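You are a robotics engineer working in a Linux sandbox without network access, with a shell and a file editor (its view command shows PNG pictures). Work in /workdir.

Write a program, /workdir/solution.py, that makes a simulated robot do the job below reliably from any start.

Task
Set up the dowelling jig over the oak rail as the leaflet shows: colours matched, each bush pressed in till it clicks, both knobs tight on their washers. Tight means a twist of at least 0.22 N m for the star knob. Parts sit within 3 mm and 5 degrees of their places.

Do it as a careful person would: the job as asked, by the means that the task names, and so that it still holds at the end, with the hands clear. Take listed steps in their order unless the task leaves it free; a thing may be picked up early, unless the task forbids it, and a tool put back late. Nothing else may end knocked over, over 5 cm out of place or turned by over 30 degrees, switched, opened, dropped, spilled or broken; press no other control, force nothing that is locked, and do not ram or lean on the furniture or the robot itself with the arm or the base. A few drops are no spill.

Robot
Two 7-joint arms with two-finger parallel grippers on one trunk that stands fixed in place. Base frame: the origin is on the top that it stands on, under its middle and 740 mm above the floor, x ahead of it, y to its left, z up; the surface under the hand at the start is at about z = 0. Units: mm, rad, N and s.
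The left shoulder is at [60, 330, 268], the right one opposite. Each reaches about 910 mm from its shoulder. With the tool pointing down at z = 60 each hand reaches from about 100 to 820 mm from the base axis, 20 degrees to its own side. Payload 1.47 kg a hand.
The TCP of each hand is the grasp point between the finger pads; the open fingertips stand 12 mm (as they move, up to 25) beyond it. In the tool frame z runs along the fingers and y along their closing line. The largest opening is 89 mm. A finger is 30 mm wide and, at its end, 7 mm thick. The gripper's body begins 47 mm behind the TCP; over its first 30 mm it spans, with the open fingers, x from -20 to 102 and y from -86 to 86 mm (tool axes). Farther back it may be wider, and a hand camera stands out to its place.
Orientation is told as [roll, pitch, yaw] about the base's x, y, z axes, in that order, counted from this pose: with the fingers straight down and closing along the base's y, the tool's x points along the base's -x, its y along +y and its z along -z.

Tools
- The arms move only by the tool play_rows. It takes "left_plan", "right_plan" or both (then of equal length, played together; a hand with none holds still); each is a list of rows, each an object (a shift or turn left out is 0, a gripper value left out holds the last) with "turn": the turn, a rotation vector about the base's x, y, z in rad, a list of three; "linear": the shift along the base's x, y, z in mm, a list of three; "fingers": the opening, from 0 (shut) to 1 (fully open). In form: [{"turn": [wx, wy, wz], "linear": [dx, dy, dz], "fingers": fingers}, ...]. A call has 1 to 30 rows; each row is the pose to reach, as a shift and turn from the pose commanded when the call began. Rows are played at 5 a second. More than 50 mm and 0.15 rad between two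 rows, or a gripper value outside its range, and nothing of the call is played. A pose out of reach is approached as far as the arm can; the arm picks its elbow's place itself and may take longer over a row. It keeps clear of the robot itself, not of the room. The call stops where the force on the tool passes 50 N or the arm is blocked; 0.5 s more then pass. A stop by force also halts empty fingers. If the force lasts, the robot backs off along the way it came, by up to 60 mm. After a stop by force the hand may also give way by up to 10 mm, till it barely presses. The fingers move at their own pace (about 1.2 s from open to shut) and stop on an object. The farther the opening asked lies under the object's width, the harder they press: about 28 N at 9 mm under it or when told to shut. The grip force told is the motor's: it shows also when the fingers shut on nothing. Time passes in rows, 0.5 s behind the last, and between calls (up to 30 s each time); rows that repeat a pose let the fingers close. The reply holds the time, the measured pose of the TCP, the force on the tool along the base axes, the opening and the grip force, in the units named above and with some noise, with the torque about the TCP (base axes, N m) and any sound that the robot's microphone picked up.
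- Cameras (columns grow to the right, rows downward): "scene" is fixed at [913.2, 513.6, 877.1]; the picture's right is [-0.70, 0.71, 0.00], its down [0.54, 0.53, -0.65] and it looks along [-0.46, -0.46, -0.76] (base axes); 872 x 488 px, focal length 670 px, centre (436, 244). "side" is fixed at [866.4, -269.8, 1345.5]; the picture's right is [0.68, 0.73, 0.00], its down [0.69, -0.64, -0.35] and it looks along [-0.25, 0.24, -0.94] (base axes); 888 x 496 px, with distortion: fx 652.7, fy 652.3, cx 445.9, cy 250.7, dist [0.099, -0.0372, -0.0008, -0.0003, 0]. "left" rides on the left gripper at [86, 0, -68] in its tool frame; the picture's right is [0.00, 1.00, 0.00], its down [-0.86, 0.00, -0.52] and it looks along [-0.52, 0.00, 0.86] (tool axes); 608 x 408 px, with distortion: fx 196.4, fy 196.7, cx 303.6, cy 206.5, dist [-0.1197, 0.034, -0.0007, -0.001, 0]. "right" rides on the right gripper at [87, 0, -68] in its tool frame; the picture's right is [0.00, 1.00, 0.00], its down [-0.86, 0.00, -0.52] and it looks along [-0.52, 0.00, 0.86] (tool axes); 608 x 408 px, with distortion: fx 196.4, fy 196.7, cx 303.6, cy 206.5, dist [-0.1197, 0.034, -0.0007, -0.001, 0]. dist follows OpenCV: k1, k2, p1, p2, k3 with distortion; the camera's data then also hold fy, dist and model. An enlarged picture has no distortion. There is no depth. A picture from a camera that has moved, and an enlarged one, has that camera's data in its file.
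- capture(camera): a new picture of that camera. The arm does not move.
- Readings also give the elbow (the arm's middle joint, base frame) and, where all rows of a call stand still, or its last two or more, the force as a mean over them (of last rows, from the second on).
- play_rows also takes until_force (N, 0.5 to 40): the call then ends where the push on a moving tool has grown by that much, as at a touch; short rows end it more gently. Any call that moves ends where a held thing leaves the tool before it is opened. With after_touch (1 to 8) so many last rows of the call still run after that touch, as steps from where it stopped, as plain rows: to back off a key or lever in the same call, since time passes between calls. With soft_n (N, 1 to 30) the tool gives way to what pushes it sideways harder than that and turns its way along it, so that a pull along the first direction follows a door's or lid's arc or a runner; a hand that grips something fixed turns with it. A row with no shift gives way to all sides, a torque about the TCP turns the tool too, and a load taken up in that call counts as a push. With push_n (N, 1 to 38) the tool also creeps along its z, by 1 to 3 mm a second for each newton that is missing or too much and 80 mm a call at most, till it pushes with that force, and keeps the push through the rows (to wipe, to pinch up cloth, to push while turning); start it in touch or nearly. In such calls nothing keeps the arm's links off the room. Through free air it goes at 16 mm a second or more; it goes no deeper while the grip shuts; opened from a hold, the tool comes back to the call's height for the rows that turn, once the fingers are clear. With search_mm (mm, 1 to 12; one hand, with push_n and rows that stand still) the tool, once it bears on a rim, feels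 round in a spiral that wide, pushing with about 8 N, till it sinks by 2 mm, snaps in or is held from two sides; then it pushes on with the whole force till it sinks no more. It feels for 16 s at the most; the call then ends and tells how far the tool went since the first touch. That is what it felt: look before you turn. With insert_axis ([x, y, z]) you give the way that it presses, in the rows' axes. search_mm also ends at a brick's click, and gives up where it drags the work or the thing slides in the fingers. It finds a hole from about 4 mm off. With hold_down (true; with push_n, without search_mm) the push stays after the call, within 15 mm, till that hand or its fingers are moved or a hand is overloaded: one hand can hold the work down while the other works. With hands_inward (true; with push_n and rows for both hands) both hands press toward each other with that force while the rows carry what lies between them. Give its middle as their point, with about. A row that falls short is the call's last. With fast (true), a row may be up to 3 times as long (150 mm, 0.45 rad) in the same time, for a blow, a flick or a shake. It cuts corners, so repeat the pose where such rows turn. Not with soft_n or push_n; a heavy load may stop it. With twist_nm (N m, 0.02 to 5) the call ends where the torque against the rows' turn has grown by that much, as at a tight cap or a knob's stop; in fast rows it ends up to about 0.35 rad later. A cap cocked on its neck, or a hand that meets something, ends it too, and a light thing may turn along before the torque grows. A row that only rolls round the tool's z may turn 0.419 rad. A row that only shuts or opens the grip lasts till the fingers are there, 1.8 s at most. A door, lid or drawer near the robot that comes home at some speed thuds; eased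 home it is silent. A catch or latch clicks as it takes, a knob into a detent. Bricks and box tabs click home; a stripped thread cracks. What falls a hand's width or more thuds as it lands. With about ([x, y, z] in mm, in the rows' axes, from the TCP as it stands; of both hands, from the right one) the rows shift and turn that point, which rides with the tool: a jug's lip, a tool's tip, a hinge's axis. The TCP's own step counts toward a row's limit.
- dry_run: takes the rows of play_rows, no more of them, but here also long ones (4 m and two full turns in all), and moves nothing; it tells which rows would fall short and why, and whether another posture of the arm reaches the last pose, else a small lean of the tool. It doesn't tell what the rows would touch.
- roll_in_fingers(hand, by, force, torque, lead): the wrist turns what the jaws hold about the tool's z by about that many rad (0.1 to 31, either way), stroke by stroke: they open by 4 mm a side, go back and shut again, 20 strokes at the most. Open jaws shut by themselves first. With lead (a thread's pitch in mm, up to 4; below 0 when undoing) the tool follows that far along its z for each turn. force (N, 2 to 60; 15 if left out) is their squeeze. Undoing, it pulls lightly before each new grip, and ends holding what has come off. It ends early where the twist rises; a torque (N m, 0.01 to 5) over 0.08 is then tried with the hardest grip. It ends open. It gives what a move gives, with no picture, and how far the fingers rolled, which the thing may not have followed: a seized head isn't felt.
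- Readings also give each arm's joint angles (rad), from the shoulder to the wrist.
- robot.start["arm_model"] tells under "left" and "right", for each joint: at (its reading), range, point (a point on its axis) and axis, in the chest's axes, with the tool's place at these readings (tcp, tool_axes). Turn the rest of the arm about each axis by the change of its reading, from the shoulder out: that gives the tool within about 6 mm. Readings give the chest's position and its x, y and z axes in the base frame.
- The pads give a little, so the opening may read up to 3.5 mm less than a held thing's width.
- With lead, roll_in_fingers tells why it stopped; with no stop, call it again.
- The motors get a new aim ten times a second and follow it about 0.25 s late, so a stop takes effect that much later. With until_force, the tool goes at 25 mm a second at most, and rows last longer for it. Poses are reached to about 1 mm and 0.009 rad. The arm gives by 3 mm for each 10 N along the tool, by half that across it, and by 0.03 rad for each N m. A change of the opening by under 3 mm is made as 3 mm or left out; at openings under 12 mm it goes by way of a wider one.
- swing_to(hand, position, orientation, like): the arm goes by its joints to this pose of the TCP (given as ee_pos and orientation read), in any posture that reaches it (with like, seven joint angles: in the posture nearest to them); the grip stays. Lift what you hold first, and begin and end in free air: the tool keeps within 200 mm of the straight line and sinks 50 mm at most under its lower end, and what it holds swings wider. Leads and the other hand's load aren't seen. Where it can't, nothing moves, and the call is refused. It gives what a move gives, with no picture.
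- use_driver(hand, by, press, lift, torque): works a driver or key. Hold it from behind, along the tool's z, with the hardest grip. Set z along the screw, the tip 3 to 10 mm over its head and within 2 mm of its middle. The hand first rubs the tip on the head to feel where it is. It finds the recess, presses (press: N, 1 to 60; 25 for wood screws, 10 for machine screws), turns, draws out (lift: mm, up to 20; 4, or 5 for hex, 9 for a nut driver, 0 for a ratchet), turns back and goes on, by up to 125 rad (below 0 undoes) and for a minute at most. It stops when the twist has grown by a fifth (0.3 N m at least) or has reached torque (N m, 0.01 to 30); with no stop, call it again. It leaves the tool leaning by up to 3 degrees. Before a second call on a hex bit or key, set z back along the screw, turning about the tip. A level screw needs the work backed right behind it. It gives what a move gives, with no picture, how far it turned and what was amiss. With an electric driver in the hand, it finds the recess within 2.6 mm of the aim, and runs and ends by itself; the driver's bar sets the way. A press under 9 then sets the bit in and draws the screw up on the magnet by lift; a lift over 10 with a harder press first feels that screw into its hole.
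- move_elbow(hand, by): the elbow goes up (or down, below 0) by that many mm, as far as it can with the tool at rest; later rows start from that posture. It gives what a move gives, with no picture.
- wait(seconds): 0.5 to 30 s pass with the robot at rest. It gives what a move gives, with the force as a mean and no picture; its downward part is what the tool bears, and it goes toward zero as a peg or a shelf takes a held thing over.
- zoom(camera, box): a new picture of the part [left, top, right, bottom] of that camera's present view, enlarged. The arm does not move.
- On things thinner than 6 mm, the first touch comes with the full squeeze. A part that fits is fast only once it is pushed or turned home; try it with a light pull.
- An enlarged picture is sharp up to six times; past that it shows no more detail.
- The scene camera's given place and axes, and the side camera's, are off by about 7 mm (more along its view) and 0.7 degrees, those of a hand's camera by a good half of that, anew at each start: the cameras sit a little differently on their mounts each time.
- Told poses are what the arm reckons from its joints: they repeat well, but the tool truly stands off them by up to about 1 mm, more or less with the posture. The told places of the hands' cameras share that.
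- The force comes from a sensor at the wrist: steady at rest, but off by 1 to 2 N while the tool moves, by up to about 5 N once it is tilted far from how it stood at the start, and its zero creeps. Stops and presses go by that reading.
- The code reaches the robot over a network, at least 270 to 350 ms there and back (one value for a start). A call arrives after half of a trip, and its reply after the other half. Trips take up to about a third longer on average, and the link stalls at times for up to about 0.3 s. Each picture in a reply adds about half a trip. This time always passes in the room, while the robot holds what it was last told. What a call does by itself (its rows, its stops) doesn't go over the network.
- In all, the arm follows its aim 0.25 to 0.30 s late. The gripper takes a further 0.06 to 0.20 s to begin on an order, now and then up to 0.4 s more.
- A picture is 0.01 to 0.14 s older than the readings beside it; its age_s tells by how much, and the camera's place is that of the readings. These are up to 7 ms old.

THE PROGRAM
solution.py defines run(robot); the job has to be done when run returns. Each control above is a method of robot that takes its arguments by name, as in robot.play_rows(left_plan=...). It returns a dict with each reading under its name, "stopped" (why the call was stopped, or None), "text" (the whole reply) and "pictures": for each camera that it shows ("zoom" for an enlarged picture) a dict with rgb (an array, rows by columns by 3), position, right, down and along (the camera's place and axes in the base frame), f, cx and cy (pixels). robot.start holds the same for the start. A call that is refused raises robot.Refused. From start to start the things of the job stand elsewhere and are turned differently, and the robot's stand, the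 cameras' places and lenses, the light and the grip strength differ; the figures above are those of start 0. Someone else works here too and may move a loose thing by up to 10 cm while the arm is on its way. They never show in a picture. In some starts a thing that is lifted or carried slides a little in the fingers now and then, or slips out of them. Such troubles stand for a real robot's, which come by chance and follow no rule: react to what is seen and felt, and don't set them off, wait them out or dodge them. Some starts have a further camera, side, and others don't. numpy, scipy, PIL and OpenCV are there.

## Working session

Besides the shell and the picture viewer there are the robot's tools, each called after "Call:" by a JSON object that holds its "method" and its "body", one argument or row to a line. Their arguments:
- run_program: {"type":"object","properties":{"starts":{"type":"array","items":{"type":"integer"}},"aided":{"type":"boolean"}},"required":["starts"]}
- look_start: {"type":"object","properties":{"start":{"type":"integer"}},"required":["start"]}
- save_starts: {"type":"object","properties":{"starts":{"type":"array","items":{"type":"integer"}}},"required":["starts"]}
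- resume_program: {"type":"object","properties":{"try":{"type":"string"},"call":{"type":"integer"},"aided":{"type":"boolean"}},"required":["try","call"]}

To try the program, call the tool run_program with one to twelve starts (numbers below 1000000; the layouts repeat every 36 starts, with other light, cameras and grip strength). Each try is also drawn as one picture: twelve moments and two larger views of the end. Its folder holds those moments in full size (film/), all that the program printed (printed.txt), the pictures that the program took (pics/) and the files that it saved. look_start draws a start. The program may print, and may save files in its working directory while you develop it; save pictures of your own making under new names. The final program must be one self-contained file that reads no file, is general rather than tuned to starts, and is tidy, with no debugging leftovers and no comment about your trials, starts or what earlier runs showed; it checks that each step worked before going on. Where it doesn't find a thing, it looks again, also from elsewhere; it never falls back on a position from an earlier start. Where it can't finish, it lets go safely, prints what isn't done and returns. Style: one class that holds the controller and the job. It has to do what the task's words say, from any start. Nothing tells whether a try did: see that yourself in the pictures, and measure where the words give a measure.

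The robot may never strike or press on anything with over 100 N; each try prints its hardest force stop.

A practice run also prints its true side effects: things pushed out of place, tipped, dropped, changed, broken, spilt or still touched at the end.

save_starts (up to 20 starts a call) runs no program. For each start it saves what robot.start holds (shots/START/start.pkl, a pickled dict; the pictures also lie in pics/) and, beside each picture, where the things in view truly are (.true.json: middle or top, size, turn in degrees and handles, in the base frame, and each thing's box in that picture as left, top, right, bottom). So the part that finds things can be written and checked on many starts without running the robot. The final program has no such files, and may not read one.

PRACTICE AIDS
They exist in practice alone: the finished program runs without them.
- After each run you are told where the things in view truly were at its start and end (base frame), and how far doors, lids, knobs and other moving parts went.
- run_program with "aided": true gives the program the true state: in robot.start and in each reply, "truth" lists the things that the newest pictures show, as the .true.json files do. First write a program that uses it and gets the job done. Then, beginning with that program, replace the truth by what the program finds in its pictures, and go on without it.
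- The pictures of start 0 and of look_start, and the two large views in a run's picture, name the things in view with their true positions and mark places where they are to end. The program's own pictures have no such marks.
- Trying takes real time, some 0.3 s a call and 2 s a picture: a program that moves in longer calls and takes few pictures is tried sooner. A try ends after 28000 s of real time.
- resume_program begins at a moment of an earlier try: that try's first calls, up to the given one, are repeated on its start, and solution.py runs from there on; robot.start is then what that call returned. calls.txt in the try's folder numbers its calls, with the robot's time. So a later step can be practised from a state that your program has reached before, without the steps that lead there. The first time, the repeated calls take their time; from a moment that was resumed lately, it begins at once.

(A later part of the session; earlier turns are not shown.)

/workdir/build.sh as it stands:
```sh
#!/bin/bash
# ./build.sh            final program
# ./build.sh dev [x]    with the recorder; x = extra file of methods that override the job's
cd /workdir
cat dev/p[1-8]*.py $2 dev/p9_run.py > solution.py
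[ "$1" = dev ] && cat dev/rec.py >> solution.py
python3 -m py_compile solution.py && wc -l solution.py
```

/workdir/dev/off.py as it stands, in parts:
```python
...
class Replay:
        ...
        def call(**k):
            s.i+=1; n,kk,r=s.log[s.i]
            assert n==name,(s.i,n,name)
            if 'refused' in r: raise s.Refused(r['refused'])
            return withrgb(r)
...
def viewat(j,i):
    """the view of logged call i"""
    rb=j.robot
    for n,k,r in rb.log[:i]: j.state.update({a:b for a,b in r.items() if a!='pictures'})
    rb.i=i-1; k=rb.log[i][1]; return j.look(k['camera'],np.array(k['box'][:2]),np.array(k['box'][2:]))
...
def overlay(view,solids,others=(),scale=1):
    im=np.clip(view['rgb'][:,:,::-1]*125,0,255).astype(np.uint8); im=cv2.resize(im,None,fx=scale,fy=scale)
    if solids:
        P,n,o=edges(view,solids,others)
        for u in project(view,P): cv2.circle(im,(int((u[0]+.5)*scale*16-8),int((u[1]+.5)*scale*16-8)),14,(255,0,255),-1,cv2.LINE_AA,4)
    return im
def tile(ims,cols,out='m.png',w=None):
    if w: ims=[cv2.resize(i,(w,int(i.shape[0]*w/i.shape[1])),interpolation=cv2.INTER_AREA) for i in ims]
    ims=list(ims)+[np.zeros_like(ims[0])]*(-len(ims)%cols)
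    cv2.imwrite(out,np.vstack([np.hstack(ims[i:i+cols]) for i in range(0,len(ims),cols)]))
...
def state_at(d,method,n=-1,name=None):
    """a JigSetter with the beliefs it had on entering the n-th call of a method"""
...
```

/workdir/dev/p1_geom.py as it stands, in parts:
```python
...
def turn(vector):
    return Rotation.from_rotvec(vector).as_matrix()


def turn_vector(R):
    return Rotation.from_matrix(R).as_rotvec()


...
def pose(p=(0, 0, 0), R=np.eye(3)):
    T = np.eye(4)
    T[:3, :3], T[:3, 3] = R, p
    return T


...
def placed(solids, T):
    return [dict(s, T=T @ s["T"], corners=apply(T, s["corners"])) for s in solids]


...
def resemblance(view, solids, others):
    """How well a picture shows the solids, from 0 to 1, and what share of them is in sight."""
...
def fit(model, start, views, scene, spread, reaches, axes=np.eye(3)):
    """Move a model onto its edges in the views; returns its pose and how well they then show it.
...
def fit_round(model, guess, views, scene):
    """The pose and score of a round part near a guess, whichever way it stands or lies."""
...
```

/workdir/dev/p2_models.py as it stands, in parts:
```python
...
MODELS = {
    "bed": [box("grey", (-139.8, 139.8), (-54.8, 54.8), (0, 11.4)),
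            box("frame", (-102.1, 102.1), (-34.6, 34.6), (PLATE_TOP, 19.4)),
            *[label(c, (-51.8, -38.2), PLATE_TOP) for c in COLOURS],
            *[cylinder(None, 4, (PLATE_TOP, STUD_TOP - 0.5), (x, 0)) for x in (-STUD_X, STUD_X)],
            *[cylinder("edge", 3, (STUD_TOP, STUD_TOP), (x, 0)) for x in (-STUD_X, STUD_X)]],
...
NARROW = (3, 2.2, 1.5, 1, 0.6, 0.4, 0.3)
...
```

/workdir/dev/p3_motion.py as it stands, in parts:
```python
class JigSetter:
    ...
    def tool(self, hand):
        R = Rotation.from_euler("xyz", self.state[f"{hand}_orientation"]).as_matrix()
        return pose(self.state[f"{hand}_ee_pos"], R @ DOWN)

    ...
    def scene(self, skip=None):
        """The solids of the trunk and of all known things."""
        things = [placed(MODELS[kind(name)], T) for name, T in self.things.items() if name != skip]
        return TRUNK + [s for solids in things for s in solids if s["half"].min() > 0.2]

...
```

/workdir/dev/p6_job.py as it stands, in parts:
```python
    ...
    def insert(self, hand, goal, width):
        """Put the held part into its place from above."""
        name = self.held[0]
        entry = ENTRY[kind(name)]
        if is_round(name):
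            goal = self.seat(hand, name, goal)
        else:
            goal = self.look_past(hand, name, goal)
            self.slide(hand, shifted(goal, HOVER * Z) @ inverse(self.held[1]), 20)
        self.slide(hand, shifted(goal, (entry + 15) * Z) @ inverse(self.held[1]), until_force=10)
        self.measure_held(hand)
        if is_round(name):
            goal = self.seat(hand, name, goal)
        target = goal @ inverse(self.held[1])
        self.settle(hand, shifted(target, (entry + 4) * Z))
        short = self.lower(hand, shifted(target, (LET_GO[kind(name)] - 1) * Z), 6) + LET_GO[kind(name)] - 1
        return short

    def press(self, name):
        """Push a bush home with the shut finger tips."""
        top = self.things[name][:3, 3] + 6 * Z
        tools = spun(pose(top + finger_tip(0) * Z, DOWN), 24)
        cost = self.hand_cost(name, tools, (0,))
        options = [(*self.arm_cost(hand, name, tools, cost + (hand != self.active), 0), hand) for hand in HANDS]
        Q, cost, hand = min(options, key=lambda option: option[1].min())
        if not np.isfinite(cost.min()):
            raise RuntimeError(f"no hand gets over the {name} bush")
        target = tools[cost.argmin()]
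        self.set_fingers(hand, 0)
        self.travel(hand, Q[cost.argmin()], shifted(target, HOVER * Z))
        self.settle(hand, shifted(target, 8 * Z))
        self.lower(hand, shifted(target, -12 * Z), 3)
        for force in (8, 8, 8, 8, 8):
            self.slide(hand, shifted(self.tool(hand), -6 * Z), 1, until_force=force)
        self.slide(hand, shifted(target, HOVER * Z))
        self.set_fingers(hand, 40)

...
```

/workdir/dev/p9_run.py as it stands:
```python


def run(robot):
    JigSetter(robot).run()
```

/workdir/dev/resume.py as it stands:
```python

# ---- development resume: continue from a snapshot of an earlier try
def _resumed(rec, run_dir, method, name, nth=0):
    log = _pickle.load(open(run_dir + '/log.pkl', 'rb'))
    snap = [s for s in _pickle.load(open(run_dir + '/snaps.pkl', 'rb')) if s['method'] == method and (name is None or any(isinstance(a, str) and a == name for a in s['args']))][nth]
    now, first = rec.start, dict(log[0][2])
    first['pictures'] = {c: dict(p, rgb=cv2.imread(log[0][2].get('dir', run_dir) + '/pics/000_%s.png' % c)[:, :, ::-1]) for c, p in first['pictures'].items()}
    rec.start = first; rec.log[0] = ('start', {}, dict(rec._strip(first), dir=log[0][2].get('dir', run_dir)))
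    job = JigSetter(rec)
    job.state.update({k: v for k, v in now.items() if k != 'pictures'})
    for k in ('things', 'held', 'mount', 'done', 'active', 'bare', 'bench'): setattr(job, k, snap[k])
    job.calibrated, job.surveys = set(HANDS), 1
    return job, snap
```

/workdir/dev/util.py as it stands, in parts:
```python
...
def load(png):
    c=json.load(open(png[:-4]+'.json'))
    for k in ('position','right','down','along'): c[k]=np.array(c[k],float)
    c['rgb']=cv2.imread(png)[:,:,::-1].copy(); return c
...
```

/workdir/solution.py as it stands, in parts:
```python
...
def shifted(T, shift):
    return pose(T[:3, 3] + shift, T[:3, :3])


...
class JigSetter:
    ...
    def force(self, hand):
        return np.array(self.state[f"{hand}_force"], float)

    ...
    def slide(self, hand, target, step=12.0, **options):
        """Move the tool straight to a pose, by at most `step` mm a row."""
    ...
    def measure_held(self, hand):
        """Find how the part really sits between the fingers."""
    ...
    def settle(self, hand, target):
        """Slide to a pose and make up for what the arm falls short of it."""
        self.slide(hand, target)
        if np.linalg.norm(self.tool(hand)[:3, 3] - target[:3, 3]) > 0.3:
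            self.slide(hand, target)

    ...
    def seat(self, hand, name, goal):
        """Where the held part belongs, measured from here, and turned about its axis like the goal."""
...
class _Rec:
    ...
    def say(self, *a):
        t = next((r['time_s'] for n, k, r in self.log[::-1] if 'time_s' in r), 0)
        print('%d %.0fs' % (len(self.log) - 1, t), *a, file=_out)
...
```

Call:
{"method": "run_program", "body": {
  "starts": [15,20],
  "aided": true
}}

```text
start 15: the program ran to its end; ended at 193 s after 117 calls; force stops 0; side effects: none; picture: runs/010_start15/film.png
truly, at the start (base frame, mm): grey jig bed middle [272.0, 173.0, 33.0], turned 12.0 degrees; oak rail middle [257.0, 424.0, 21.0], turned -98.0 degrees; guide bar middle [336.0, 443.0, 23.0], turned -98.0 degrees; thick washer middle [297.0, -125.0, 20.0], turned -90.0 degrees; thick washer middle [297.0, -215.0, 20.0], turned -90.0 degrees; red drill bush middle [199.0, -193.0, 12.0], turned -1.0 degrees; yellow drill bush middle [215.0, -256.0, 21.0], turned 13.0 degrees; blue drill bush middle [346.0, -169.0, 21.0], turned -83.0 degrees; star knob middle [389.0, -114.0, 24.0], turned -145.0 degrees; star knob middle [378.0, -260.0, 24.0], turned -13.0 degrees; dowelling jig leaflet middle [543.0, 107.0, 133.0], turned -88.0 degrees; bush board middle [300.0, -170.0, 11.0], turned -90.0 degrees; guide bar board middle [301.0, 448.0, 9.0], turned -98.0 degrees
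truly, at the end (base frame, mm): grey jig bed middle [272.0, 173.0, 33.0], turned 12.0 degrees; oak rail middle [272.0, 173.0, 24.0], turned -168.0 degrees; guide bar middle [272.0, 173.0, 42.0], turned 12.0 degrees; thick washer middle [297.0, -125.0, 20.0], turned -90.0 degrees; thick washer middle [297.0, -215.0, 20.0], turned -90.0 degrees; red drill bush middle [199.0, -193.0, 12.0], turned -1.0 degrees; yellow drill bush middle [215.0, -256.0, 21.0], turned 13.0 degrees; blue drill bush middle [346.0, -169.0, 21.0], turned -83.0 degrees; star knob middle [389.0, -114.0, 24.0], turned -145.0 degrees; star knob middle [378.0, -260.0, 24.0], turned -13.0 degrees; dowelling jig leaflet middle [543.0, 107.0, 133.0], turned -88.0 degrees; bush board middle [300.0, -170.0, 11.0], turned -90.0 degrees; guide bar board middle [301.0, 448.0, 9.0], turned -98.0 degrees
CRASH RuntimeError: the bar isn't where it was

start 20: the program ran to its end; ended at 202 s after 119 calls; force stops 0; side effects: none; picture: runs/010_start20/film.png
truly, at the start (base frame, mm): grey jig bed middle [311.0, -167.0, 33.0], turned 173.0 degrees; oak rail middle [123.0, 39.0, 21.0], turned -38.0 degrees; guide bar middle [146.0, 117.0, 23.0], turned -38.0 degrees; thick washer middle [511.0, -303.0, 20.0], turned -45.0 degrees; thick washer middle [574.0, -366.0, 20.0], turned -45.0 degrees; red drill bush middle [502.0, -375.0, 23.0], turned -45.0 degrees; yellow drill bush middle [535.0, -445.0, 21.0], turned 75.0 degrees; blue drill bush middle [431.0, -365.0, 12.0], turned -50.0 degrees; star knob middle [588.0, -296.0, 24.0], turned 98.0 degrees; star knob middle [663.0, -341.0, 24.0], turned 175.0 degrees; dowelling jig leaflet middle [532.0, 27.0, 133.0], turned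 -35.0 degrees; bush board middle [544.0, -332.0, 11.0], turned -45.0 degrees
truly, at the end (base frame, mm): grey jig bed middle [311.0, -167.0, 33.0], turned 173.0 degrees; oak rail middle [311.0, -167.0, 24.0], turned -7.0 degrees; guide bar middle [311.0, -167.0, 42.0], turned 173.0 degrees; thick washer middle [511.0, -303.0, 20.0], turned -45.0 degrees; thick washer middle [574.0, -366.0, 20.0], turned -45.0 degrees; red drill bush middle [502.0, -375.0, 23.0], turned -45.0 degrees; yellow drill bush middle [535.0, -445.0, 21.0], turned 75.0 degrees; blue drill bush middle [431.0, -365.0, 12.0], turned -50.0 degrees; star knob middle [588.0, -296.0, 24.0], turned 98.0 degrees; star knob middle [663.0, -341.0, 24.0], turned 175.0 degrees; dowelling jig leaflet middle [532.0, 27.0, 133.0], turned -35.0 degrees; bush board middle [544.0, -332.0, 11.0], turned -45.0 degrees; guide bar board middle [124.0, 89.0, 9.0], turned -38.0 degrees
CRASH RuntimeError: no grip on the red is found
```

```bash
cd /workdir && cat > tr.sh <<'E'
#!/bin/bash
# tr.sh run-dir [from-line-pattern] : compact trace
grep -v '^  File\|^    [a-z~^]\|^RuntimeError\|Traceback\|^$\|^     *[~^]' $1/out.txt | sed -e 's/[a-z]* joints allow a turn about the tool.s z of: //; s/the force on the tool changed by as much as was asked.*/TOUCH/; s/  */ /g' | sed -n "/${2:-.}/,\$p" | cut -c1-${3:-220}
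E
chmod +x tr.sh; ./tr.sh runs/010_start15 'PLAN bar'; ./tr.sh runs/010_start20 'PLAN bar'
```

```text
92 152s PLAN bar left home c2.2 [ 0. 0. 19.4] 13 tilts 0 0 cpu 0.5
95 157s glance bar s0.79 d [ 0.08 -0.28 -1.45] [14. 28. 1.]
98 163s lower -0.5 F [-0.1 -0.3 0. ]
101 167s held s0.86 [-0.33 0.16 20.02] d [-0.25 0.29 0.93] [-1. -5. 1.] o 40.0 Fz -3.0
101 167s pick bar True
103 172s held s0.86 [ 0.15 0.69 19.01] d [ 0.47 0.53 -1.01] [ 1. 10. -1.] o 40.0 Fz -2.8
105 175s glance bed s0.92 d [ 0.43 0.4 -0.33] [-2. 1. -1.]
108 179s held s0.89 [-0.78 0.42 20.03] d [-0.93 -0.27 1.01] [ -5. -10. 3.] o 40.0 Fz -2.8
111 184s . play_rows [272.9 173.6 89.5] F [-2.2 -0.8 -3.4] Tz 0.03 o 40.0 [4.712, -2.967] / stopped in row 3 (left hand): TOUCH
111 184s lower 28.7 F [-2.2 -0.8 -3.4]
111 184s insert left 27.656972874033706
117 193s !! examine the bar isn't where it was
 _inner_run(rec)
 JigSetter(robot).run()
117 193s END cpu 19
93 160s PLAN bar right home c2.1 [ 0. 0. 20.6] 13 tilts -0 -0 cpu 0.7
96 165s glance bar s0.77 d [0.32 0.12 0.8 ] [-3. -0. 3.]
99 171s lower -0.5 F [0. 0.2 0.4]
102 175s held s0.85 [-0.07 -0.63 20.93] d [ 0.4 -0.57 0.06] [-1. 0. -1.] o 40.1 Fz -2.8
102 175s pick bar True
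102 175s route 2
105 180s held s0.89 [ 0.01 -0.51 20.1 ] d [ 0.08 0.12 -0.83] [ 3. 2. -1.] o 40.1 Fz -2.8
107 183s glance bed s0.87 d [-0.07 0.6 0.84] [0. 2. 4.]
110 187s held s0.90 [-0.32 -0.23 19.82] d [-0.33 0.29 -0.29] [ 3. 1. -1.] o 40.1 Fz -2.6
113 191s . play_rows [ 311.7 -166.2 91. ] F [ 0.1 0.1 -2.6] Tz 0.02 o 40.1 [3.142, -4.538] / stopped in row 3 (right hand): TOUCH
113 191s lower 29.4 F [ 0.1 0.1 -2.6]
113 191s insert right 28.356266086283057
119 202s examine bar [ 313.7 -165.7 57.7] t7 err[ 2.7 1.3 15.7] t0 rel [-2.3 -1.3 15.7]
119 202s install bar 
119 202s !! plan no grip on the red is found
 _inner_run(rec)
 JigSetter(robot).run()
119 202s END cpu 504
```

```bash
cd /workdir && cat > exp.sh <<'E'
#!/bin/bash
# exp.sh file : dev build whose job is experiment(rec) from the file
cd /workdir; ./build.sh dev >/dev/null; cat dev/resume.py $1 >> solution.py; echo '_inner_run = experiment' >> solution.py; python3 -m py_compile solution.py
E
chmod +x exp.sh
cat >> dev/resume.py <<'E'
def _show(j, hand, *a):
    s = j.state; j.robot.say(*a, np.array(s[hand + '_ee_pos']), 'F', np.array(s[hand + '_force']), 'M', np.array(s[hand + '_wrist_torque']), 'o', s[hand + '_opening'])
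E
cat > dev/x1.py <<'E'
def experiment(rec):
    j, snap = _resumed(rec, '/workdir/runs/010_start15', 'lower', None, -1)
    hand, target, _ = snap['args']; seat = shifted(target, Z)
    for dx, dy, yaw in ((0, 0, 0), (1.2, 0, 0), (-1.2, 0, 0), (0, 1.2, 0), (0, -1.2, 0)):
        T = shifted(seat, j.things['bed'][:3, :3] @ (dx, dy, 0))
        j.settle(hand, shifted(T, 34 * Z)); _show(j, hand, 'AT', dx, dy, seat[2, 3])
        for h in (31, 30, 29, 28, 27, 26, 24):
            j.slide(hand, shifted(T, h * Z)); s = j.state
            rec.say('   ', h, (j.tool(hand)[:3, 3] - T[:3, 3]) @ j.things['bed'][:3, :3], j.force(hand) @ j.things['bed'][:3, :3], np.array(s[hand + '_wrist_torque']) @ j.things['bed'][:3, :3])
            if j.force(hand)[2] > 5: break
        j.slide(hand, shifted(T, 40 * Z))
        j.measure_held(hand)
E
./exp.sh dev/x1.py; python3 - <<'E'
import pickle
sn=pickle.load(open('/workdir/runs/010_start15/snaps.pkl','rb'))
print([(s['method'],s['i']) for s in sn[-6:]])
E
sed -n '108,112p' runs/010_start15/calls.txt
```

```text
[('lower', 111), ('examine', 114), ('travel', 114), ('route', 114), ('travel', 116), ('route', 116)]
108 179.8 s zoom
109 181.2 s play_rows
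110 182.2 s play_rows
111 183.7 s play_rows
112 185.0 s play_rows
```

Call:
{"method": "resume_program", "body": {
  "try": "runs/010_start15",
  "call": 110,
  "aided": true
}}

```text
start 15: the program ran to its end; ended at 237 s after 52 calls; force stops 0; side effects: dj bar is still touched; picture: runs/011_start15/film.png
truly, at the start (base frame, mm): grey jig bed middle [272.0, 173.0, 33.0], turned 12.0 degrees; oak rail middle [257.0, 424.0, 21.0], turned -98.0 degrees; guide bar middle [336.0, 443.0, 23.0], turned -98.0 degrees; thick washer middle [297.0, -125.0, 20.0], turned -90.0 degrees; thick washer middle [297.0, -215.0, 20.0], turned -90.0 degrees; red drill bush middle [199.0, -193.0, 12.0], turned -1.0 degrees; yellow drill bush middle [215.0, -256.0, 21.0], turned 13.0 degrees; blue drill bush middle [346.0, -169.0, 21.0], turned -83.0 degrees; star knob middle [389.0, -114.0, 24.0], turned -145.0 degrees; star knob middle [378.0, -260.0, 24.0], turned -13.0 degrees; dowelling jig leaflet middle [543.0, 107.0, 133.0], turned -88.0 degrees; bush board middle [300.0, -170.0, 11.0], turned -90.0 degrees; guide bar board middle [301.0, 448.0, 9.0], turned -98.0 degrees
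truly, at the end (base frame, mm): grey jig bed middle [272.0, 173.0, 33.0], turned 12.0 degrees; oak rail middle [272.0, 173.0, 24.0], turned -168.0 degrees; guide bar middle [272.0, 172.0, 78.0], turned 12.0 degrees; thick washer middle [297.0, -125.0, 20.0], turned -90.0 degrees; thick washer middle [297.0, -215.0, 20.0], turned -90.0 degrees; red drill bush middle [199.0, -193.0, 12.0], turned -1.0 degrees; yellow drill bush middle [215.0, -256.0, 21.0], turned 13.0 degrees; blue drill bush middle [346.0, -169.0, 21.0], turned -83.0 degrees; star knob middle [389.0, -114.0, 24.0], turned -145.0 degrees; star knob middle [378.0, -260.0, 24.0], turned -13.0 degrees; dowelling jig leaflet middle [543.0, 107.0, 133.0], turned -88.0 degrees; guide bar board middle [301.0, 448.0, 9.0], turned -98.0 degrees; bush board middle [300.0, -170.0, 11.0], turned -90.0 degrees
```

```bash
cd /workdir && ./tr.sh runs/011_start15
```

```text
2 184s AT 0 0 61.843027125966294 [272.1 173.4 96.2] F [-0.4 -0.2 -2.9] M [ 0.03 -0.06 -0.01] o 40.0
3 186s 31 [ 0.89 0.76 31.06] [-0.5 -0.41 -3.1 ] [ 0.06 -0.06 -0.01]
4 187s 30 [ 0.05 -0.29 29.96] [ 0.14 0.17 -3.2 ] [-0.03 0.04 -0.01]
5 188s 29 [ 0.32 -0.45 29.16] [-0.39 0.08 -1.6 ] [-0. 0.18 -0.02]
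6 189s 28 [-0.43 0.33 27.16] [-0.04 -0.2 -3.6 ] [ 0.02 -0.01 0.01]
7 190s 27 [-0.26 0.19 27.36] [ 0.37 -0.18 -3.4 ] [ 0.02 0.06 -0. ]
8 191s 26 [-0.01 -0.58 26.16] [ 0.27 -0.16 -3. ] [ 0.03 0.05 -0.01]
9 192s 24 [-0.1 -0.05 24.16] [-2.17 -2.5 -3. ] [-0.07 0.14 -0.02]
11 194s held s0.90 [-0.22 0.53 19.53] d [ 0.57 0.11 -0.5 ] [-2. 2. -1.] o 40.0 Fz -3.0
13 196s AT 1.2 0 61.843027125966294 [274.5 173.9 95.9] F [ 0.4 0.1 -3.3] M [-0.02 0.05 -0.01] o 40.0
14 197s 31 [-0.49 -0.53 30.86] [ 0.22 0.06 -3. ] [-0.01 0.02 -0.01]
15 198s 30 [-0. 0.29 30.26] [-0.38 -0.33 -2.4 ] [0.01 0.09 0.03]
16 200s 29 [ 0.07 -0.34 29.36] [-1.02 0.01 -1.5 ] [ 0.11 0.25 -0.08]
17 201s 28 [ 0.07 -0.34 28.96] [-4.1 -0.05 1. ] [ 0.02 0.44 -0. ]
18 202s 27 [ 0.07 -0.34 28.96] [-5.91 1.05 5.4 ] [ 0.06 0.46 -0. ]
20 203s held s0.89 [-0.32 0.6 19.84] d [-0.1 0.07 0.31] [-3. -7. -1.] o 40.0 Fz -3.0
22 206s AT -1.2 0 61.843027125966294 [271.8 173.3 95. ] F [ 0. 0.1 -2.9] M [-0.02 0.01 -0.01] o 40.0
23 207s 31 [ 0.11 -0.35 31.26] [ 0.41 -0.5 -3.4 ] [ 0.08 0.07 -0.01]
24 208s 30 [ 0.02 0.18 30.36] [ 0.27 -0.16 -3. ] [ 0.02 0.05 -0.02]
25 209s 29 [-0. 0.08 28.46] [ 0.47 -0.2 -2.4 ] [-0. 0.04 0.01]
26 210s 28 [ 0.29 0.02 27.66] [ 1.23 -0.47 -2. ] [0.06 0.04 0.01]
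27 211s 27 [ 0.29 0.02 27.66] [ 1.11 -0.54 -2.1 ] [ 0.02 -0.01 0.01]
28 212s 26 [ 0.05 -0.65 26.26] [ 3.14 0.35 -2. ] [-0.03 0.05 -0.03]
29 213s 24 [ 0.19 0.04 23.56] [ 2.68 -0.88 -2.8 ] [-0. -0.06 0. ]
31 214s held s0.89 [ 0.71 0.75 18.49] d [ 1.03 0.15 -1.35] [-1. 9. 0.] o 40.0 Fz -3.0
33 217s AT 0 1.2 61.843027125966294 [273.1 174.1 96.1] F [ 0.3 -0.2 -3.1] M [ 0.02 0.05 -0.01] o 40.0
34 218s 31 [-0.32 0.64 30.76] [ 0.68 -0.15 -3.3 ] [ 0.02 0.11 -0. ]
35 220s 30 [-0.23 -0.41 29.96] [ 0.27 -0.16 -3. ] [ 0.03 0.04 -0.01]
36 220s 29 [ 0.76 0.41 29.06] [-0.08 -0.39 -2.6 ] [-0.01 0.01 -0.04]
37 222s 28 [-0.27 -0.09 28.26] [ 0.29 -0.57 -2.3 ] [ 0. 0.05 -0. ]
38 223s 27 [-0.13 -0.43 27.96] [ 0.22 -1.38 -0.9 ] [-0.04 0.14 -0.04]
39 224s 26 [-0.12 -0.84 25.56] [-2.2 -5.05 -1. ] [-0.17 0.12 -0.02]
40 225s 24 [-0.18 -1.13 24.26] [-2.55 -6.72 0. ] [-0.14 0.05 0.03]
42 226s held s0.88 [ 0.4 0.52 18.87] d [-0.31 -0.23 0.38] [-5. -2. 3.] o 40.0 Fz -3.1
44 229s AT 0 -1.2 61.843027125966294 [273.4 171.5 96.6] F [ 0.3 0.3 -3.1] M [-0.04 0.04 -0.01] o 40.0
45 230s 31 [-0.14 0.03 30.36] [-0.43 -0.11 -2.9 ] [ 0.01 -0.06 -0.01]
46 231s 30 [ 0.24 0.36 30.46] [ 0.66 -0.75 -2.8 ] [ 0.12 0.11 -0. ]
47 232s 29 [-0.95 0.51 28.26] [-0. -0. -2.4] [ 0.05 -0.05 0.02]
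48 233s 28 [ 0.32 0.24 28.66] [-1.64 0.45 -1.7 ] [ 0.08 -0.12 0.1 ]
49 234s 27 [ 0.37 0.03 28.66] [-2.39 1.73 2.2 ] [ 0.13 -0.04 0.06]
50 236s 26 [ 0.06 -0.01 28.46] [-1.42 5.82 7.1 ] [0.2 0.01 0.02]
52 237s held s0.90 [-0.19 0.36 19.46] d [-0.59 -0.16 0.59] [-4. -5. -0.] o 40.0 Fz -3.1
52 237s END cpu 1
```

```bash
cd /workdir && cat > dev/x1.py <<'E'
def experiment(rec):
    j, snap = _resumed(rec, '/workdir/runs/010_start15', 'lower', None, -1)
    hand, target, _ = snap['args']; seat = shifted(target, Z); B = j.things['bed'][:3, :3]
    def show(*a): rec.say(*a, (j.tool(hand)[:3, 3] - seat[:3, 3]) @ B, (turn_vector(j.tool(hand)[:3, :3] @ seat[:3, :3].T) @ B * 1e3).round(), j.force(hand) @ B, np.array(j.state[hand + '_wrist_torque']) @ B)
    for mode in ('soft', 'search'):
      for dx, dy, yaw in ((0, 0, 0), (1.3, 0, 0), (0, -1.4, 0), (2.5, 1, 0), (0, 0, 0.015)):
        T = pose(seat[:3, 3] + B @ (dx, dy, 0), turn(yaw * Z) @ seat[:3, :3])
        j.slide(hand, shifted(T, 34 * Z)); show('AT', mode, dx, dy, yaw)
        if mode == 'soft': j.slide(hand, shifted(T, 16 * Z), 2, soft_n=1.5, until_force=12)
        else: j.call('play_rows', **{hand + '_plan': [{}] * 2}, push_n=8, search_mm=4, insert_axis=[0, 0, -1])
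        show('  got')
        j.slide(hand, shifted(j.tool(hand), (40 - j.tool(hand)[2, 3] + seat[2, 3]) * Z), 6)
        j.measure_held(hand)
E
./exp.sh dev/x1.py
```

```text
(no output)
```

Call:
{"method": "resume_program", "body": {
  "try": "runs/010_start15",
  "call": 110
}}

```text
start 15: the program ran to its end; ended at 256 s after 40 calls; force stops 0; side effects: dj bar is still touched; picture: runs/012_start15/film.png
truly, at the start (base frame, mm): grey jig bed middle [272.0, 173.0, 33.0], turned 12.0 degrees; oak rail middle [257.0, 424.0, 21.0], turned -98.0 degrees; guide bar middle [336.0, 443.0, 23.0], turned -98.0 degrees; thick washer middle [297.0, -125.0, 20.0], turned -90.0 degrees; thick washer middle [297.0, -215.0, 20.0], turned -90.0 degrees; red drill bush middle [199.0, -193.0, 12.0], turned -1.0 degrees; yellow drill bush middle [215.0, -256.0, 21.0], turned 13.0 degrees; blue drill bush middle [346.0, -169.0, 21.0], turned -83.0 degrees; star knob middle [389.0, -114.0, 24.0], turned -145.0 degrees; star knob middle [378.0, -260.0, 24.0], turned -13.0 degrees; dowelling jig leaflet middle [543.0, 107.0, 133.0], turned -88.0 degrees; bush board middle [300.0, -170.0, 11.0], turned -90.0 degrees; guide bar board middle [301.0, 448.0, 9.0], turned -98.0 degrees
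truly, at the end (base frame, mm): grey jig bed middle [272.0, 173.0, 33.0], turned 12.0 degrees; oak rail middle [272.0, 173.0, 24.0], turned -168.0 degrees; guide bar middle [272.0, 174.0, 83.0], turned 12.0 degrees; thick washer middle [297.0, -125.0, 20.0], turned -90.0 degrees; thick washer middle [297.0, -215.0, 20.0], turned -90.0 degrees; red drill bush middle [199.0, -193.0, 12.0], turned -1.0 degrees; yellow drill bush middle [215.0, -256.0, 21.0], turned 13.0 degrees; blue drill bush middle [346.0, -169.0, 21.0], turned -83.0 degrees; star knob middle [389.0, -114.0, 24.0], turned -145.0 degrees; star knob middle [378.0, -260.0, 24.0], turned -13.0 degrees; dowelling jig leaflet middle [543.0, 107.0, 133.0], turned -88.0 degrees; guide bar board middle [301.0, 448.0, 9.0], turned -98.0 degrees; bush board middle [300.0, -170.0, 11.0], turned -90.0 degrees
```

```bash
cd /workdir && ./tr.sh runs/012_start15 . 330
```

```text
1 183s AT soft 0 0 0 [ 0.2 -1.03 34.46] [ 2. -3. 0.] [ 0.37 -0.18 -3. ] [ 0.02 0.06 -0.01]
2 186s got [-0.36 -0.3 16.26] [-1. 3. 0.] [ 0.01 -0.92 -3. ] [ 0.09 -0.01 -0.03]
4 188s held s0.90 [-0.03 0.52 19.6 ] d [ 0.75 0.1 -0.43] [-3. 3. -1.] o 40.0 Fz -3.5
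5 190s AT soft 1.3 0 0 [ 1.49 0.23 33.36] [ 2. -4. 2.] [ 0.37 -0.18 -3. ] [ 0.03 0.05 -0. ]
6 192s . play_rows [273. 173.2 89.7] F [ 0.1 -0.8 -2.6] Tz 0.0 o 40.0 [4.712, -2.967] / stopped in row 6 (left hand): TOUCH
6 192s got [ 0.03 -0.39 27.86] [-1. 3. 0.] [-0.07 -0.8 -2.6 ] [ 0.12 -0.01 -0. ]
8 193s held s0.90 [-0.5 0.48 19.78] d [-0.47 -0.04 0.19] [-3. -6. 1.] o 40.0 Fz -3.4
9 195s AT soft 0 -1.4 0 [ 0.42 -0.98 34.56] [-8. 0. 0.] [ 0.17 -0.14 -2.8 ] [ 0.02 0.03 -0.01]
10 198s got [-0.33 -0.62 15.36] [2. 0. 0.] [ 0.54 -0.32 -3.5 ] [ 0.06 0.08 -0.01]
12 200s held s0.88 [-0.38 0.48 19.89] d [ 0.12 -0.01 0.11] [-3. -1. 0.] o 40.0 Fz -3.9
13 201s AT soft 2.5 1 0 [ 2.05 1.43 33.46] [2. 0. 0.] [ 0.07 -0.63 -3.2 ] [ 0.09 0.02 -0.01]
14 203s . play_rows [276. 174.1 91.9] F [-0.2 0.5 -1.9] Tz 0.02 o 40.0 [4.712, -2.967] / stopped in row 6 (left hand): TOUCH
14 203s got [ 3.15 -0.13 30.06] [2. 0. 0.] [-0.09 0.53 -1.9 ] [-0.02 -0.13 0.02]
16 205s held s0.87 [ 0.7 0.79 18.38] d [ 1.08 0.31 -1.51] [-0. 14. -3.] o 40.0 Fz -2.8
17 206s AT soft 0 0 0.015 [ 0.18 0.3 33.26] [-0. -2. 14.] [ 0.2 -0.04 -3.2 ] [ 0.02 0.04 -0.01]
18 209s got [-0.27 -0.32 16.46] [ 1. -2. 4.] [ 0.21 -0.45 -2.8 ] [ 0.02 0.01 -0.03]
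20 211s held s0.90 [-0.24 0.67 19.5 ] d [-0.94 -0.12 1.11] [ -4. -12. 4.] o 40.0 Fz -2.9
21 212s AT search 0 0 0 [ 0.78 0.27 32.96] [-4. 7. -4.] [ 0.68 -0.15 -2.8 ] [ 0.01 0.09 -0. ]
22 217s . play_rows [272.1 173.4 61.6] F [ 0.7 -1.6 -2.3] Tz -0.01 o 40.0 [4.712, -2.793] / the left tool went since the first touch: [-1.3, -0.3, -28.4] / stopped in row 2 (left hand): it sank and bears again, or is held from two sides; the commanded pose is now the measured one
22 217s got [-0.81 -0. -0.24] [11. 2. 0.] [ 0.35 -1.71 -2.3 ] [ 0.01 -0.01 -0.01]
24 219s held s0.91 [ 0.07 0.67 19.24] d [ 0.31 0. -0.26] [-2. 2. -1.] o 40.0 Fz -3.1
25 221s AT search 1.3 0 0 [ 1.63 0.4 33.86] [ 4. -2. 2.] [-0.2 0.04 -2.9 ] [-0.01 -0.03 -0.01]
26 226s . play_rows [271.8 173. 61.3] F [-0.3 0. -1.6] Tz -0.02 o 40.0 [4.712, -2.793] / the left tool went since the first touch: [-2.3, -0.3, -29.5] / stopped in row 2 (left hand): it sank and bears again, or is held from two sides; the commanded pose is now the measured one
26 226s got [-1.19 -0.33 -0.54] [11. 0. -2.] [-0.29 0.06 -1.6 ] [-0.01 0.1 -0.02]
28 228s held s0.90 [-0.23 0.67 19.34] d [-0.3 -0. 0.1] [-2. -1. 0.] o 40.0 Fz -3.1
29 230s AT search 0 -1.4 0 [ 0.58 -0.71 34.46] [-1. 3. -2.] [ 0.1 -0.02 -3.3 ] [-0. 0.03 -0.01]
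30 234s . play_rows [272. 173.2 61.3] F [ 1.4 0.2 -2.6] Tz 0.02 o 40.0 [4.712, -2.793] / the left tool went since the first touch: [-1.6, 0.5, -28.7] / stopped in row 2 (left hand): it sank and bears again, or is held from two sides; the commanded pose is now the measured one
30 234s got [-0.95 -0.18 -0.54] [ 8. 2. -2.] [ 1.41 -0.1 -2.6 ] [-0.01 0.02 0.02]
32 237s held s0.89 [ 0.08 0.44 19.17] d [ 0.31 -0.22 -0.17] [-3. 1. 2.] o 40.0 Fz -3.1
33 238s AT search 2.5 1 0 [ 2.49 1.55 33.96] [-1. -2. -2.] [ 0.2 -0.04 -3.5 ] [ 0.01 0.04 -0.01]
34 244s . play_rows [272. 173.4 61.2] F [ 0.1 -0.1 -1.5] Tz 0.07 o 40.0 [4.712, -2.793] / the left tool went since the first touch: [-3.7, -1.7, -30.5] / stopped in row 2 (left hand): it sank and bears again, or is held from two sides; the commanded pose is now the measured one
34 244s got [-0.91 0.02 -0.64] [ 6. -2. 0.] [ 0.08 -0.12 -1.5 ] [-0.01 -0.02 0.07]
36 247s held s0.90 [ 0.3 0.61 18.57] d [ 0.23 0.16 -0.6 ] [-1. 4. -3.] o 40.0 Fz -2.9
37 248s AT search 0 0 0.015 [ 0.57 0.73 33.96] [-5. 3. 14.] [ 0.03 -0.31 -3.3 ] [ 0.05 -0. -0.01]
38 253s . play_rows [272.4 173.5 61.2] F [-0.2 -0.2 -2.2] Tz 0.02 o 40.0 [4.712, -2.793] / the left tool went since the first touch: [-0.8, 0.1, -28.2] / stopped in row 2 (left hand): it sank and bears again, or is held from two sides; the commanded pose is now the measured one
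38 253s got [-0.5 0.03 -0.64] [4. 3. 2.] [-0.24 -0.15 -2.2 ] [-0.08 0.03 0.02]
40 255s held s0.90 [ 0.36 0.59 18.35] d [ 0.06 -0.01 -0.22] [-1. 3. 1.] o 40.0 Fz -3.1
40 255s END cpu 2
```

```bash
cd /workdir && python3 - <<'E'
s=open('dev/p6_job.py').read()
old=s[s.index("        self.settle(hand, shifted(target, (entry + 4) * Z))"):s.index("    def press(self")]
new='''        self.slide(hand, shifted(target, (entry + 3) * Z), 6)
        self.call("play_rows", **{f"{hand}_plan": [{}, {}]}, push_n=8, search_mm=4, insert_axis=[0, 0, -1])
        return float(self.tool(hand)[2, 3] - target[2, 3])

'''
s=s.replace(old,new)
open('dev/p6_job.py','w').write(s)
E
./build.sh dev
```

```text
1553 solution.py
```

Call:
{"method": "run_program", "body": {
  "starts": [15,20],
  "aided": true
}}

```text
start 15: the program ran to its end; ended at 256 s after 138 calls; force stops 0; side effects: none; picture: runs/013_start15/film.png
truly, at the start (base frame, mm): grey jig bed middle [272.0, 173.0, 33.0], turned 12.0 degrees; oak rail middle [257.0, 424.0, 21.0], turned -98.0 degrees; guide bar middle [336.0, 443.0, 23.0], turned -98.0 degrees; thick washer middle [297.0, -125.0, 20.0], turned -90.0 degrees; thick washer middle [297.0, -215.0, 20.0], turned -90.0 degrees; red drill bush middle [199.0, -193.0, 12.0], turned -1.0 degrees; yellow drill bush middle [215.0, -256.0, 21.0], turned 13.0 degrees; blue drill bush middle [346.0, -169.0, 21.0], turned -83.0 degrees; star knob middle [389.0, -114.0, 24.0], turned -145.0 degrees; star knob middle [378.0, -260.0, 24.0], turned -13.0 degrees; dowelling jig leaflet middle [543.0, 107.0, 133.0], turned -88.0 degrees; bush board middle [300.0, -170.0, 11.0], turned -90.0 degrees; guide bar board middle [301.0, 448.0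, 9.0], turned -98.0 degrees
truly, at the end (base frame, mm): grey jig bed middle [271.0, 174.0, 33.0], turned 11.0 degrees; oak rail middle [272.0, 174.0, 24.0], turned -168.0 degrees; guide bar middle [272.0, 175.0, 42.0], turned 11.0 degrees; thick washer middle [297.0, -125.0, 20.0], turned -90.0 degrees; thick washer middle [297.0, -215.0, 20.0], turned -90.0 degrees; red drill bush middle [223.0, 165.0, 50.0], turned -70.0 degrees; yellow drill bush middle [215.0, -256.0, 21.0], turned 13.0 degrees; blue drill bush middle [346.0, -169.0, 21.0], turned -83.0 degrees; star knob middle [389.0, -114.0, 24.0], turned -145.0 degrees; star knob middle [378.0, -260.0, 24.0], turned -13.0 degrees; dowelling jig leaflet middle [543.0, 107.0, 133.0], turned -88.0 degrees; guide bar board middle [301.0, 448.0, 9.0], turned -98.0 degrees; bush board middle [300.0, -170.0, 11.0], turned -90.0 degrees
CRASH RuntimeError: the red isn't where it was

start 20: the program ran to its end; ended at 290 s after 156 calls; force stops 0; side effects: none; picture: runs/013_start20/film.png
truly, at the start (base frame, mm): grey jig bed middle [311.0, -167.0, 33.0], turned 173.0 degrees; oak rail middle [123.0, 39.0, 21.0], turned -38.0 degrees; guide bar middle [146.0, 117.0, 23.0], turned -38.0 degrees; thick washer middle [511.0, -303.0, 20.0], turned -45.0 degrees; thick washer middle [574.0, -366.0, 20.0], turned -45.0 degrees; red drill bush middle [502.0, -375.0, 23.0], turned -45.0 degrees; yellow drill bush middle [535.0, -445.0, 21.0], turned 75.0 degrees; blue drill bush middle [431.0, -365.0, 12.0], turned -50.0 degrees; star knob middle [588.0, -296.0, 24.0], turned 98.0 degrees; star knob middle [663.0, -341.0, 24.0], turned 175.0 degrees; dowelling jig leaflet middle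 [532.0, 27.0, 133.0], turned -35.0 degrees; bush board middle [544.0, -332.0, 11.0], turned -45.0 degrees
truly, at the end (base frame, mm): grey jig bed middle [310.0, -167.0, 33.0], turned 173.0 degrees; oak rail middle [310.0, -167.0, 24.0], turned -7.0 degrees; guide bar middle [311.0, -167.0, 42.0], turned 173.0 degrees; thick washer middle [511.0, -303.0, 20.0], turned -45.0 degrees; thick washer middle [574.0, -366.0, 20.0], turned -45.0 degrees; red drill bush middle [360.0, -173.0, 50.0], turned -22.0 degrees; yellow drill bush middle [535.0, -445.0, 21.0], turned 75.0 degrees; blue drill bush middle [431.0, -365.0, 12.0], turned -50.0 degrees; star knob middle [588.0, -296.0, 24.0], turned 98.0 degrees; star knob middle [663.0, -341.0, 24.0], turned 175.0 degrees; dowelling jig leaflet middle [532.0, 27.0, 133.0], turned -35.0 degrees; bush board middle [544.0, -332.0, 11.0], turned -45.0 degrees; guide bar board middle [124.0, 89.0, 9.0], turned -38.0 degrees
CRASH RuntimeError: the red isn't where it was
```

```bash
cd /workdir && ./tr.sh runs/013_start15 'PLAN red' 250
```

```text
115 216s PLAN red left home c2.5 [10. 0. 20.3] 13 tilts -29 -30 cpu 1.4
118 222s glance red s0.95 d [ 0.29 -0.42 -0.48] [ -0. -18. -5.]
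121 228s lower 0.7 F [ 0.4 0. -1.1]
124 232s held s0.46 [ 9.34 0.43 21.6 ] d [-1.7 0.23 0.86] [ 0. -36. -0.] o 25.6 Fz -1.6
124 232s pick red True
126 236s held s0.82 [10.04 0.3 20.87] d [ 0.7 -0.13 -0.73] [ 0. 10. -1.] o 25.6 Fz -0.8
127 236s glance bar s0.87 d [ 0.14 -0.22 0.18] [ 4. -0. -3.]
129 240s held s0.84 [ 9.71 0.31 20.9 ] d [-0.33 0. 0.03] [-1. 2. 1.] o 25.6 Fz -0.9
130 240s glance bar s0.82 d [ 0.05 -0.69 0.35] [ 6. 1. -4.]
132 245s . play_rows [223.1 164.2 78.4] F [0.1 0.4 0.7] Tz 0.02 o 25.6 [2.967, -3.142] / the left tool went since the first touch: [-0.6, 0.7, -8.2] / stopped in row 2 (left hand): it sank and bears again, or is held from two sides; the commanded pos
132 245s insert left 0.9192711908781774
138 256s !! examine the red isn't where it was
 _inner_run(rec)
 JigSetter(robot).run()
138 256s END cpu 19
```

```bash
cd /workdir && ./tr.sh runs/013_start20 'PLAN red' 200; cat > /tmp/a.py <<'E'
exec(open('/workdir/dev/off.py').read())
ims=[]
for d in ('runs/013_start15','runs/013_start20'):
    j=state_at(d,'examine',-1); vs=[viewat(j,i) for i in j.next_zooms[:2]]
    g=j.things['red']
    T,s=fit(MODELS['red'],g,vs,j.scene('red'),(3,3,3,.1,.1,.1),NARROW); print(T[:3,3],s,[resemblance(v,placed(MODELS['red'],T),j.scene('red')) for v in vs])
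    T2,s=fit_round(MODELS['red'],g[:3,3],vs,j.scene('red')); print(T2[:3,3],T2[:3,2],s)
    ims+=[overlay(v,placed(MODELS['red'],T),j.scene('red')) for v in vs]
    j=state_at(d,'measure_held',-3); v=viewat(j,j.next_zooms[0]); j2=state_at(d,'measure_held',-2)
    ims.append(overlay(v,placed(MODELS['red'],v['tool']@j2.held[1]),v['own']))
tile(ims,3,w=480)
E
python3 /tmp/a.py
```

```text
117 221s PLAN red right home c1.6 [ 0. 0. 21.5] 13 tilts -3 0 cpu 1.3
120 226s glance red s0.94 d [-0.04 0.04 -0.15] [13. -7. -1.]
123 232s lower -0.0 F [0.2 0. 0.6]
126 236s held s0.54 [-0.18 -0.55 21.78] d [-0.73 -0.09 0.1 ] [-1. 61. -0.] o 25.3 Fz 0.2
126 236s pick red True
128 239s held s0.87 [-0.61 -0.86 23.33] d [-0.43 -0.31 1.55] [ -1. -38. 0.] o 25.3 Fz 0.4
129 239s glance bar s0.85 d [-0.05 -0.12 -0.07] [-1. -1. 1.]
131 244s held s0.90 [-0.55 -0.84 22.74] d [ 0.06 0.02 -0.6 ] [-1. 17. 0.] o 25.3 Fz 0.3
132 244s glance bar s0.81 d [ 0.12 -0.55 -0.01] [-1. -1. 1.]
134 254s . play_rows [ 360.5 -173.8 75.4] F [-0.4 0.2 1.4] Tz 0.0 o 23.9 [4.363, -1.92] / the right tool went since the first touch: [0.4, -1.6, 0.1] / stopped in row 2 (right hand): it sank and bears
134 254s insert right -0.525063472822751
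140 263s examine red [ 357. -171.9 48.2] t69 err[-9. 3.3 -3.7] t0 rel [ 4. -0.5 -5.7]
145 271s . play_rows [ 357. -171.6 85.6] F [0.1 0.3 0.9] Tz -0.01 o 0.0 [2.443, -4.538] / stopped in row 2 (right hand): TOUCH
145 271s lower 19.7 F [0.1 0.3 0.9]
146 273s . play_rows [ 357.2 -172.1 85.6] F [-0.6 0.1 2. ] Tz -0.01 o 0.0 [2.443, -4.538] / stopped in row 3 (right hand): TOUCH
147 275s . play_rows [ 357.5 -171.6 85.6] F [ 0. -0.2 1.6] Tz -0.01 o 0.0 [2.443, -4.538] / stopped in row 4 (right hand): TOUCH
148 276s . play_rows [ 357.2 -171.6 85.6] F [0.3 0. 1.2] Tz 0.0 o 0.0 [2.443, -4.538] / stopped in row 4 (right hand): TOUCH
149 278s . play_rows [ 357.5 -171.4 85.9] F [0.3 0.2 0.8] Tz 0.0 o 0.0 [2.443, -4.538] / stopped in row 6 (right hand): TOUCH
150 280s . play_rows [ 357. -171.6 85.9] F [ 0.2 -0.1 1. ] Tz 0.0 o 0.0 [2.443, -4.538] / stopped in row 4 (right hand): TOUCH
152 284s press red 
156 289s !! examine the red isn't where it was
 _inner_run(rec)
 JigSetter(robot).run()
156 289s END cpu 19
[222.85 164.56  55.55] 0.8675686964506171 [(0.927802690887476, np.float64(1.0)), (0.807334702013758, np.float64(1.0))]
[222.85 161.78  46.86] [-0.02 -0.17 -0.99] 0.10232465829400822
[ 356.93 -171.98   49.46] 0.44707571663472007 [(0.5074344555749315, np.float64(0.7908698334361505)), (0.390910918362837, np.float64(0.849925705794948))]
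[ 354.39 -170.87   46.  ] [-0.34  0.14 -0.93] 0.1311644057300294
```

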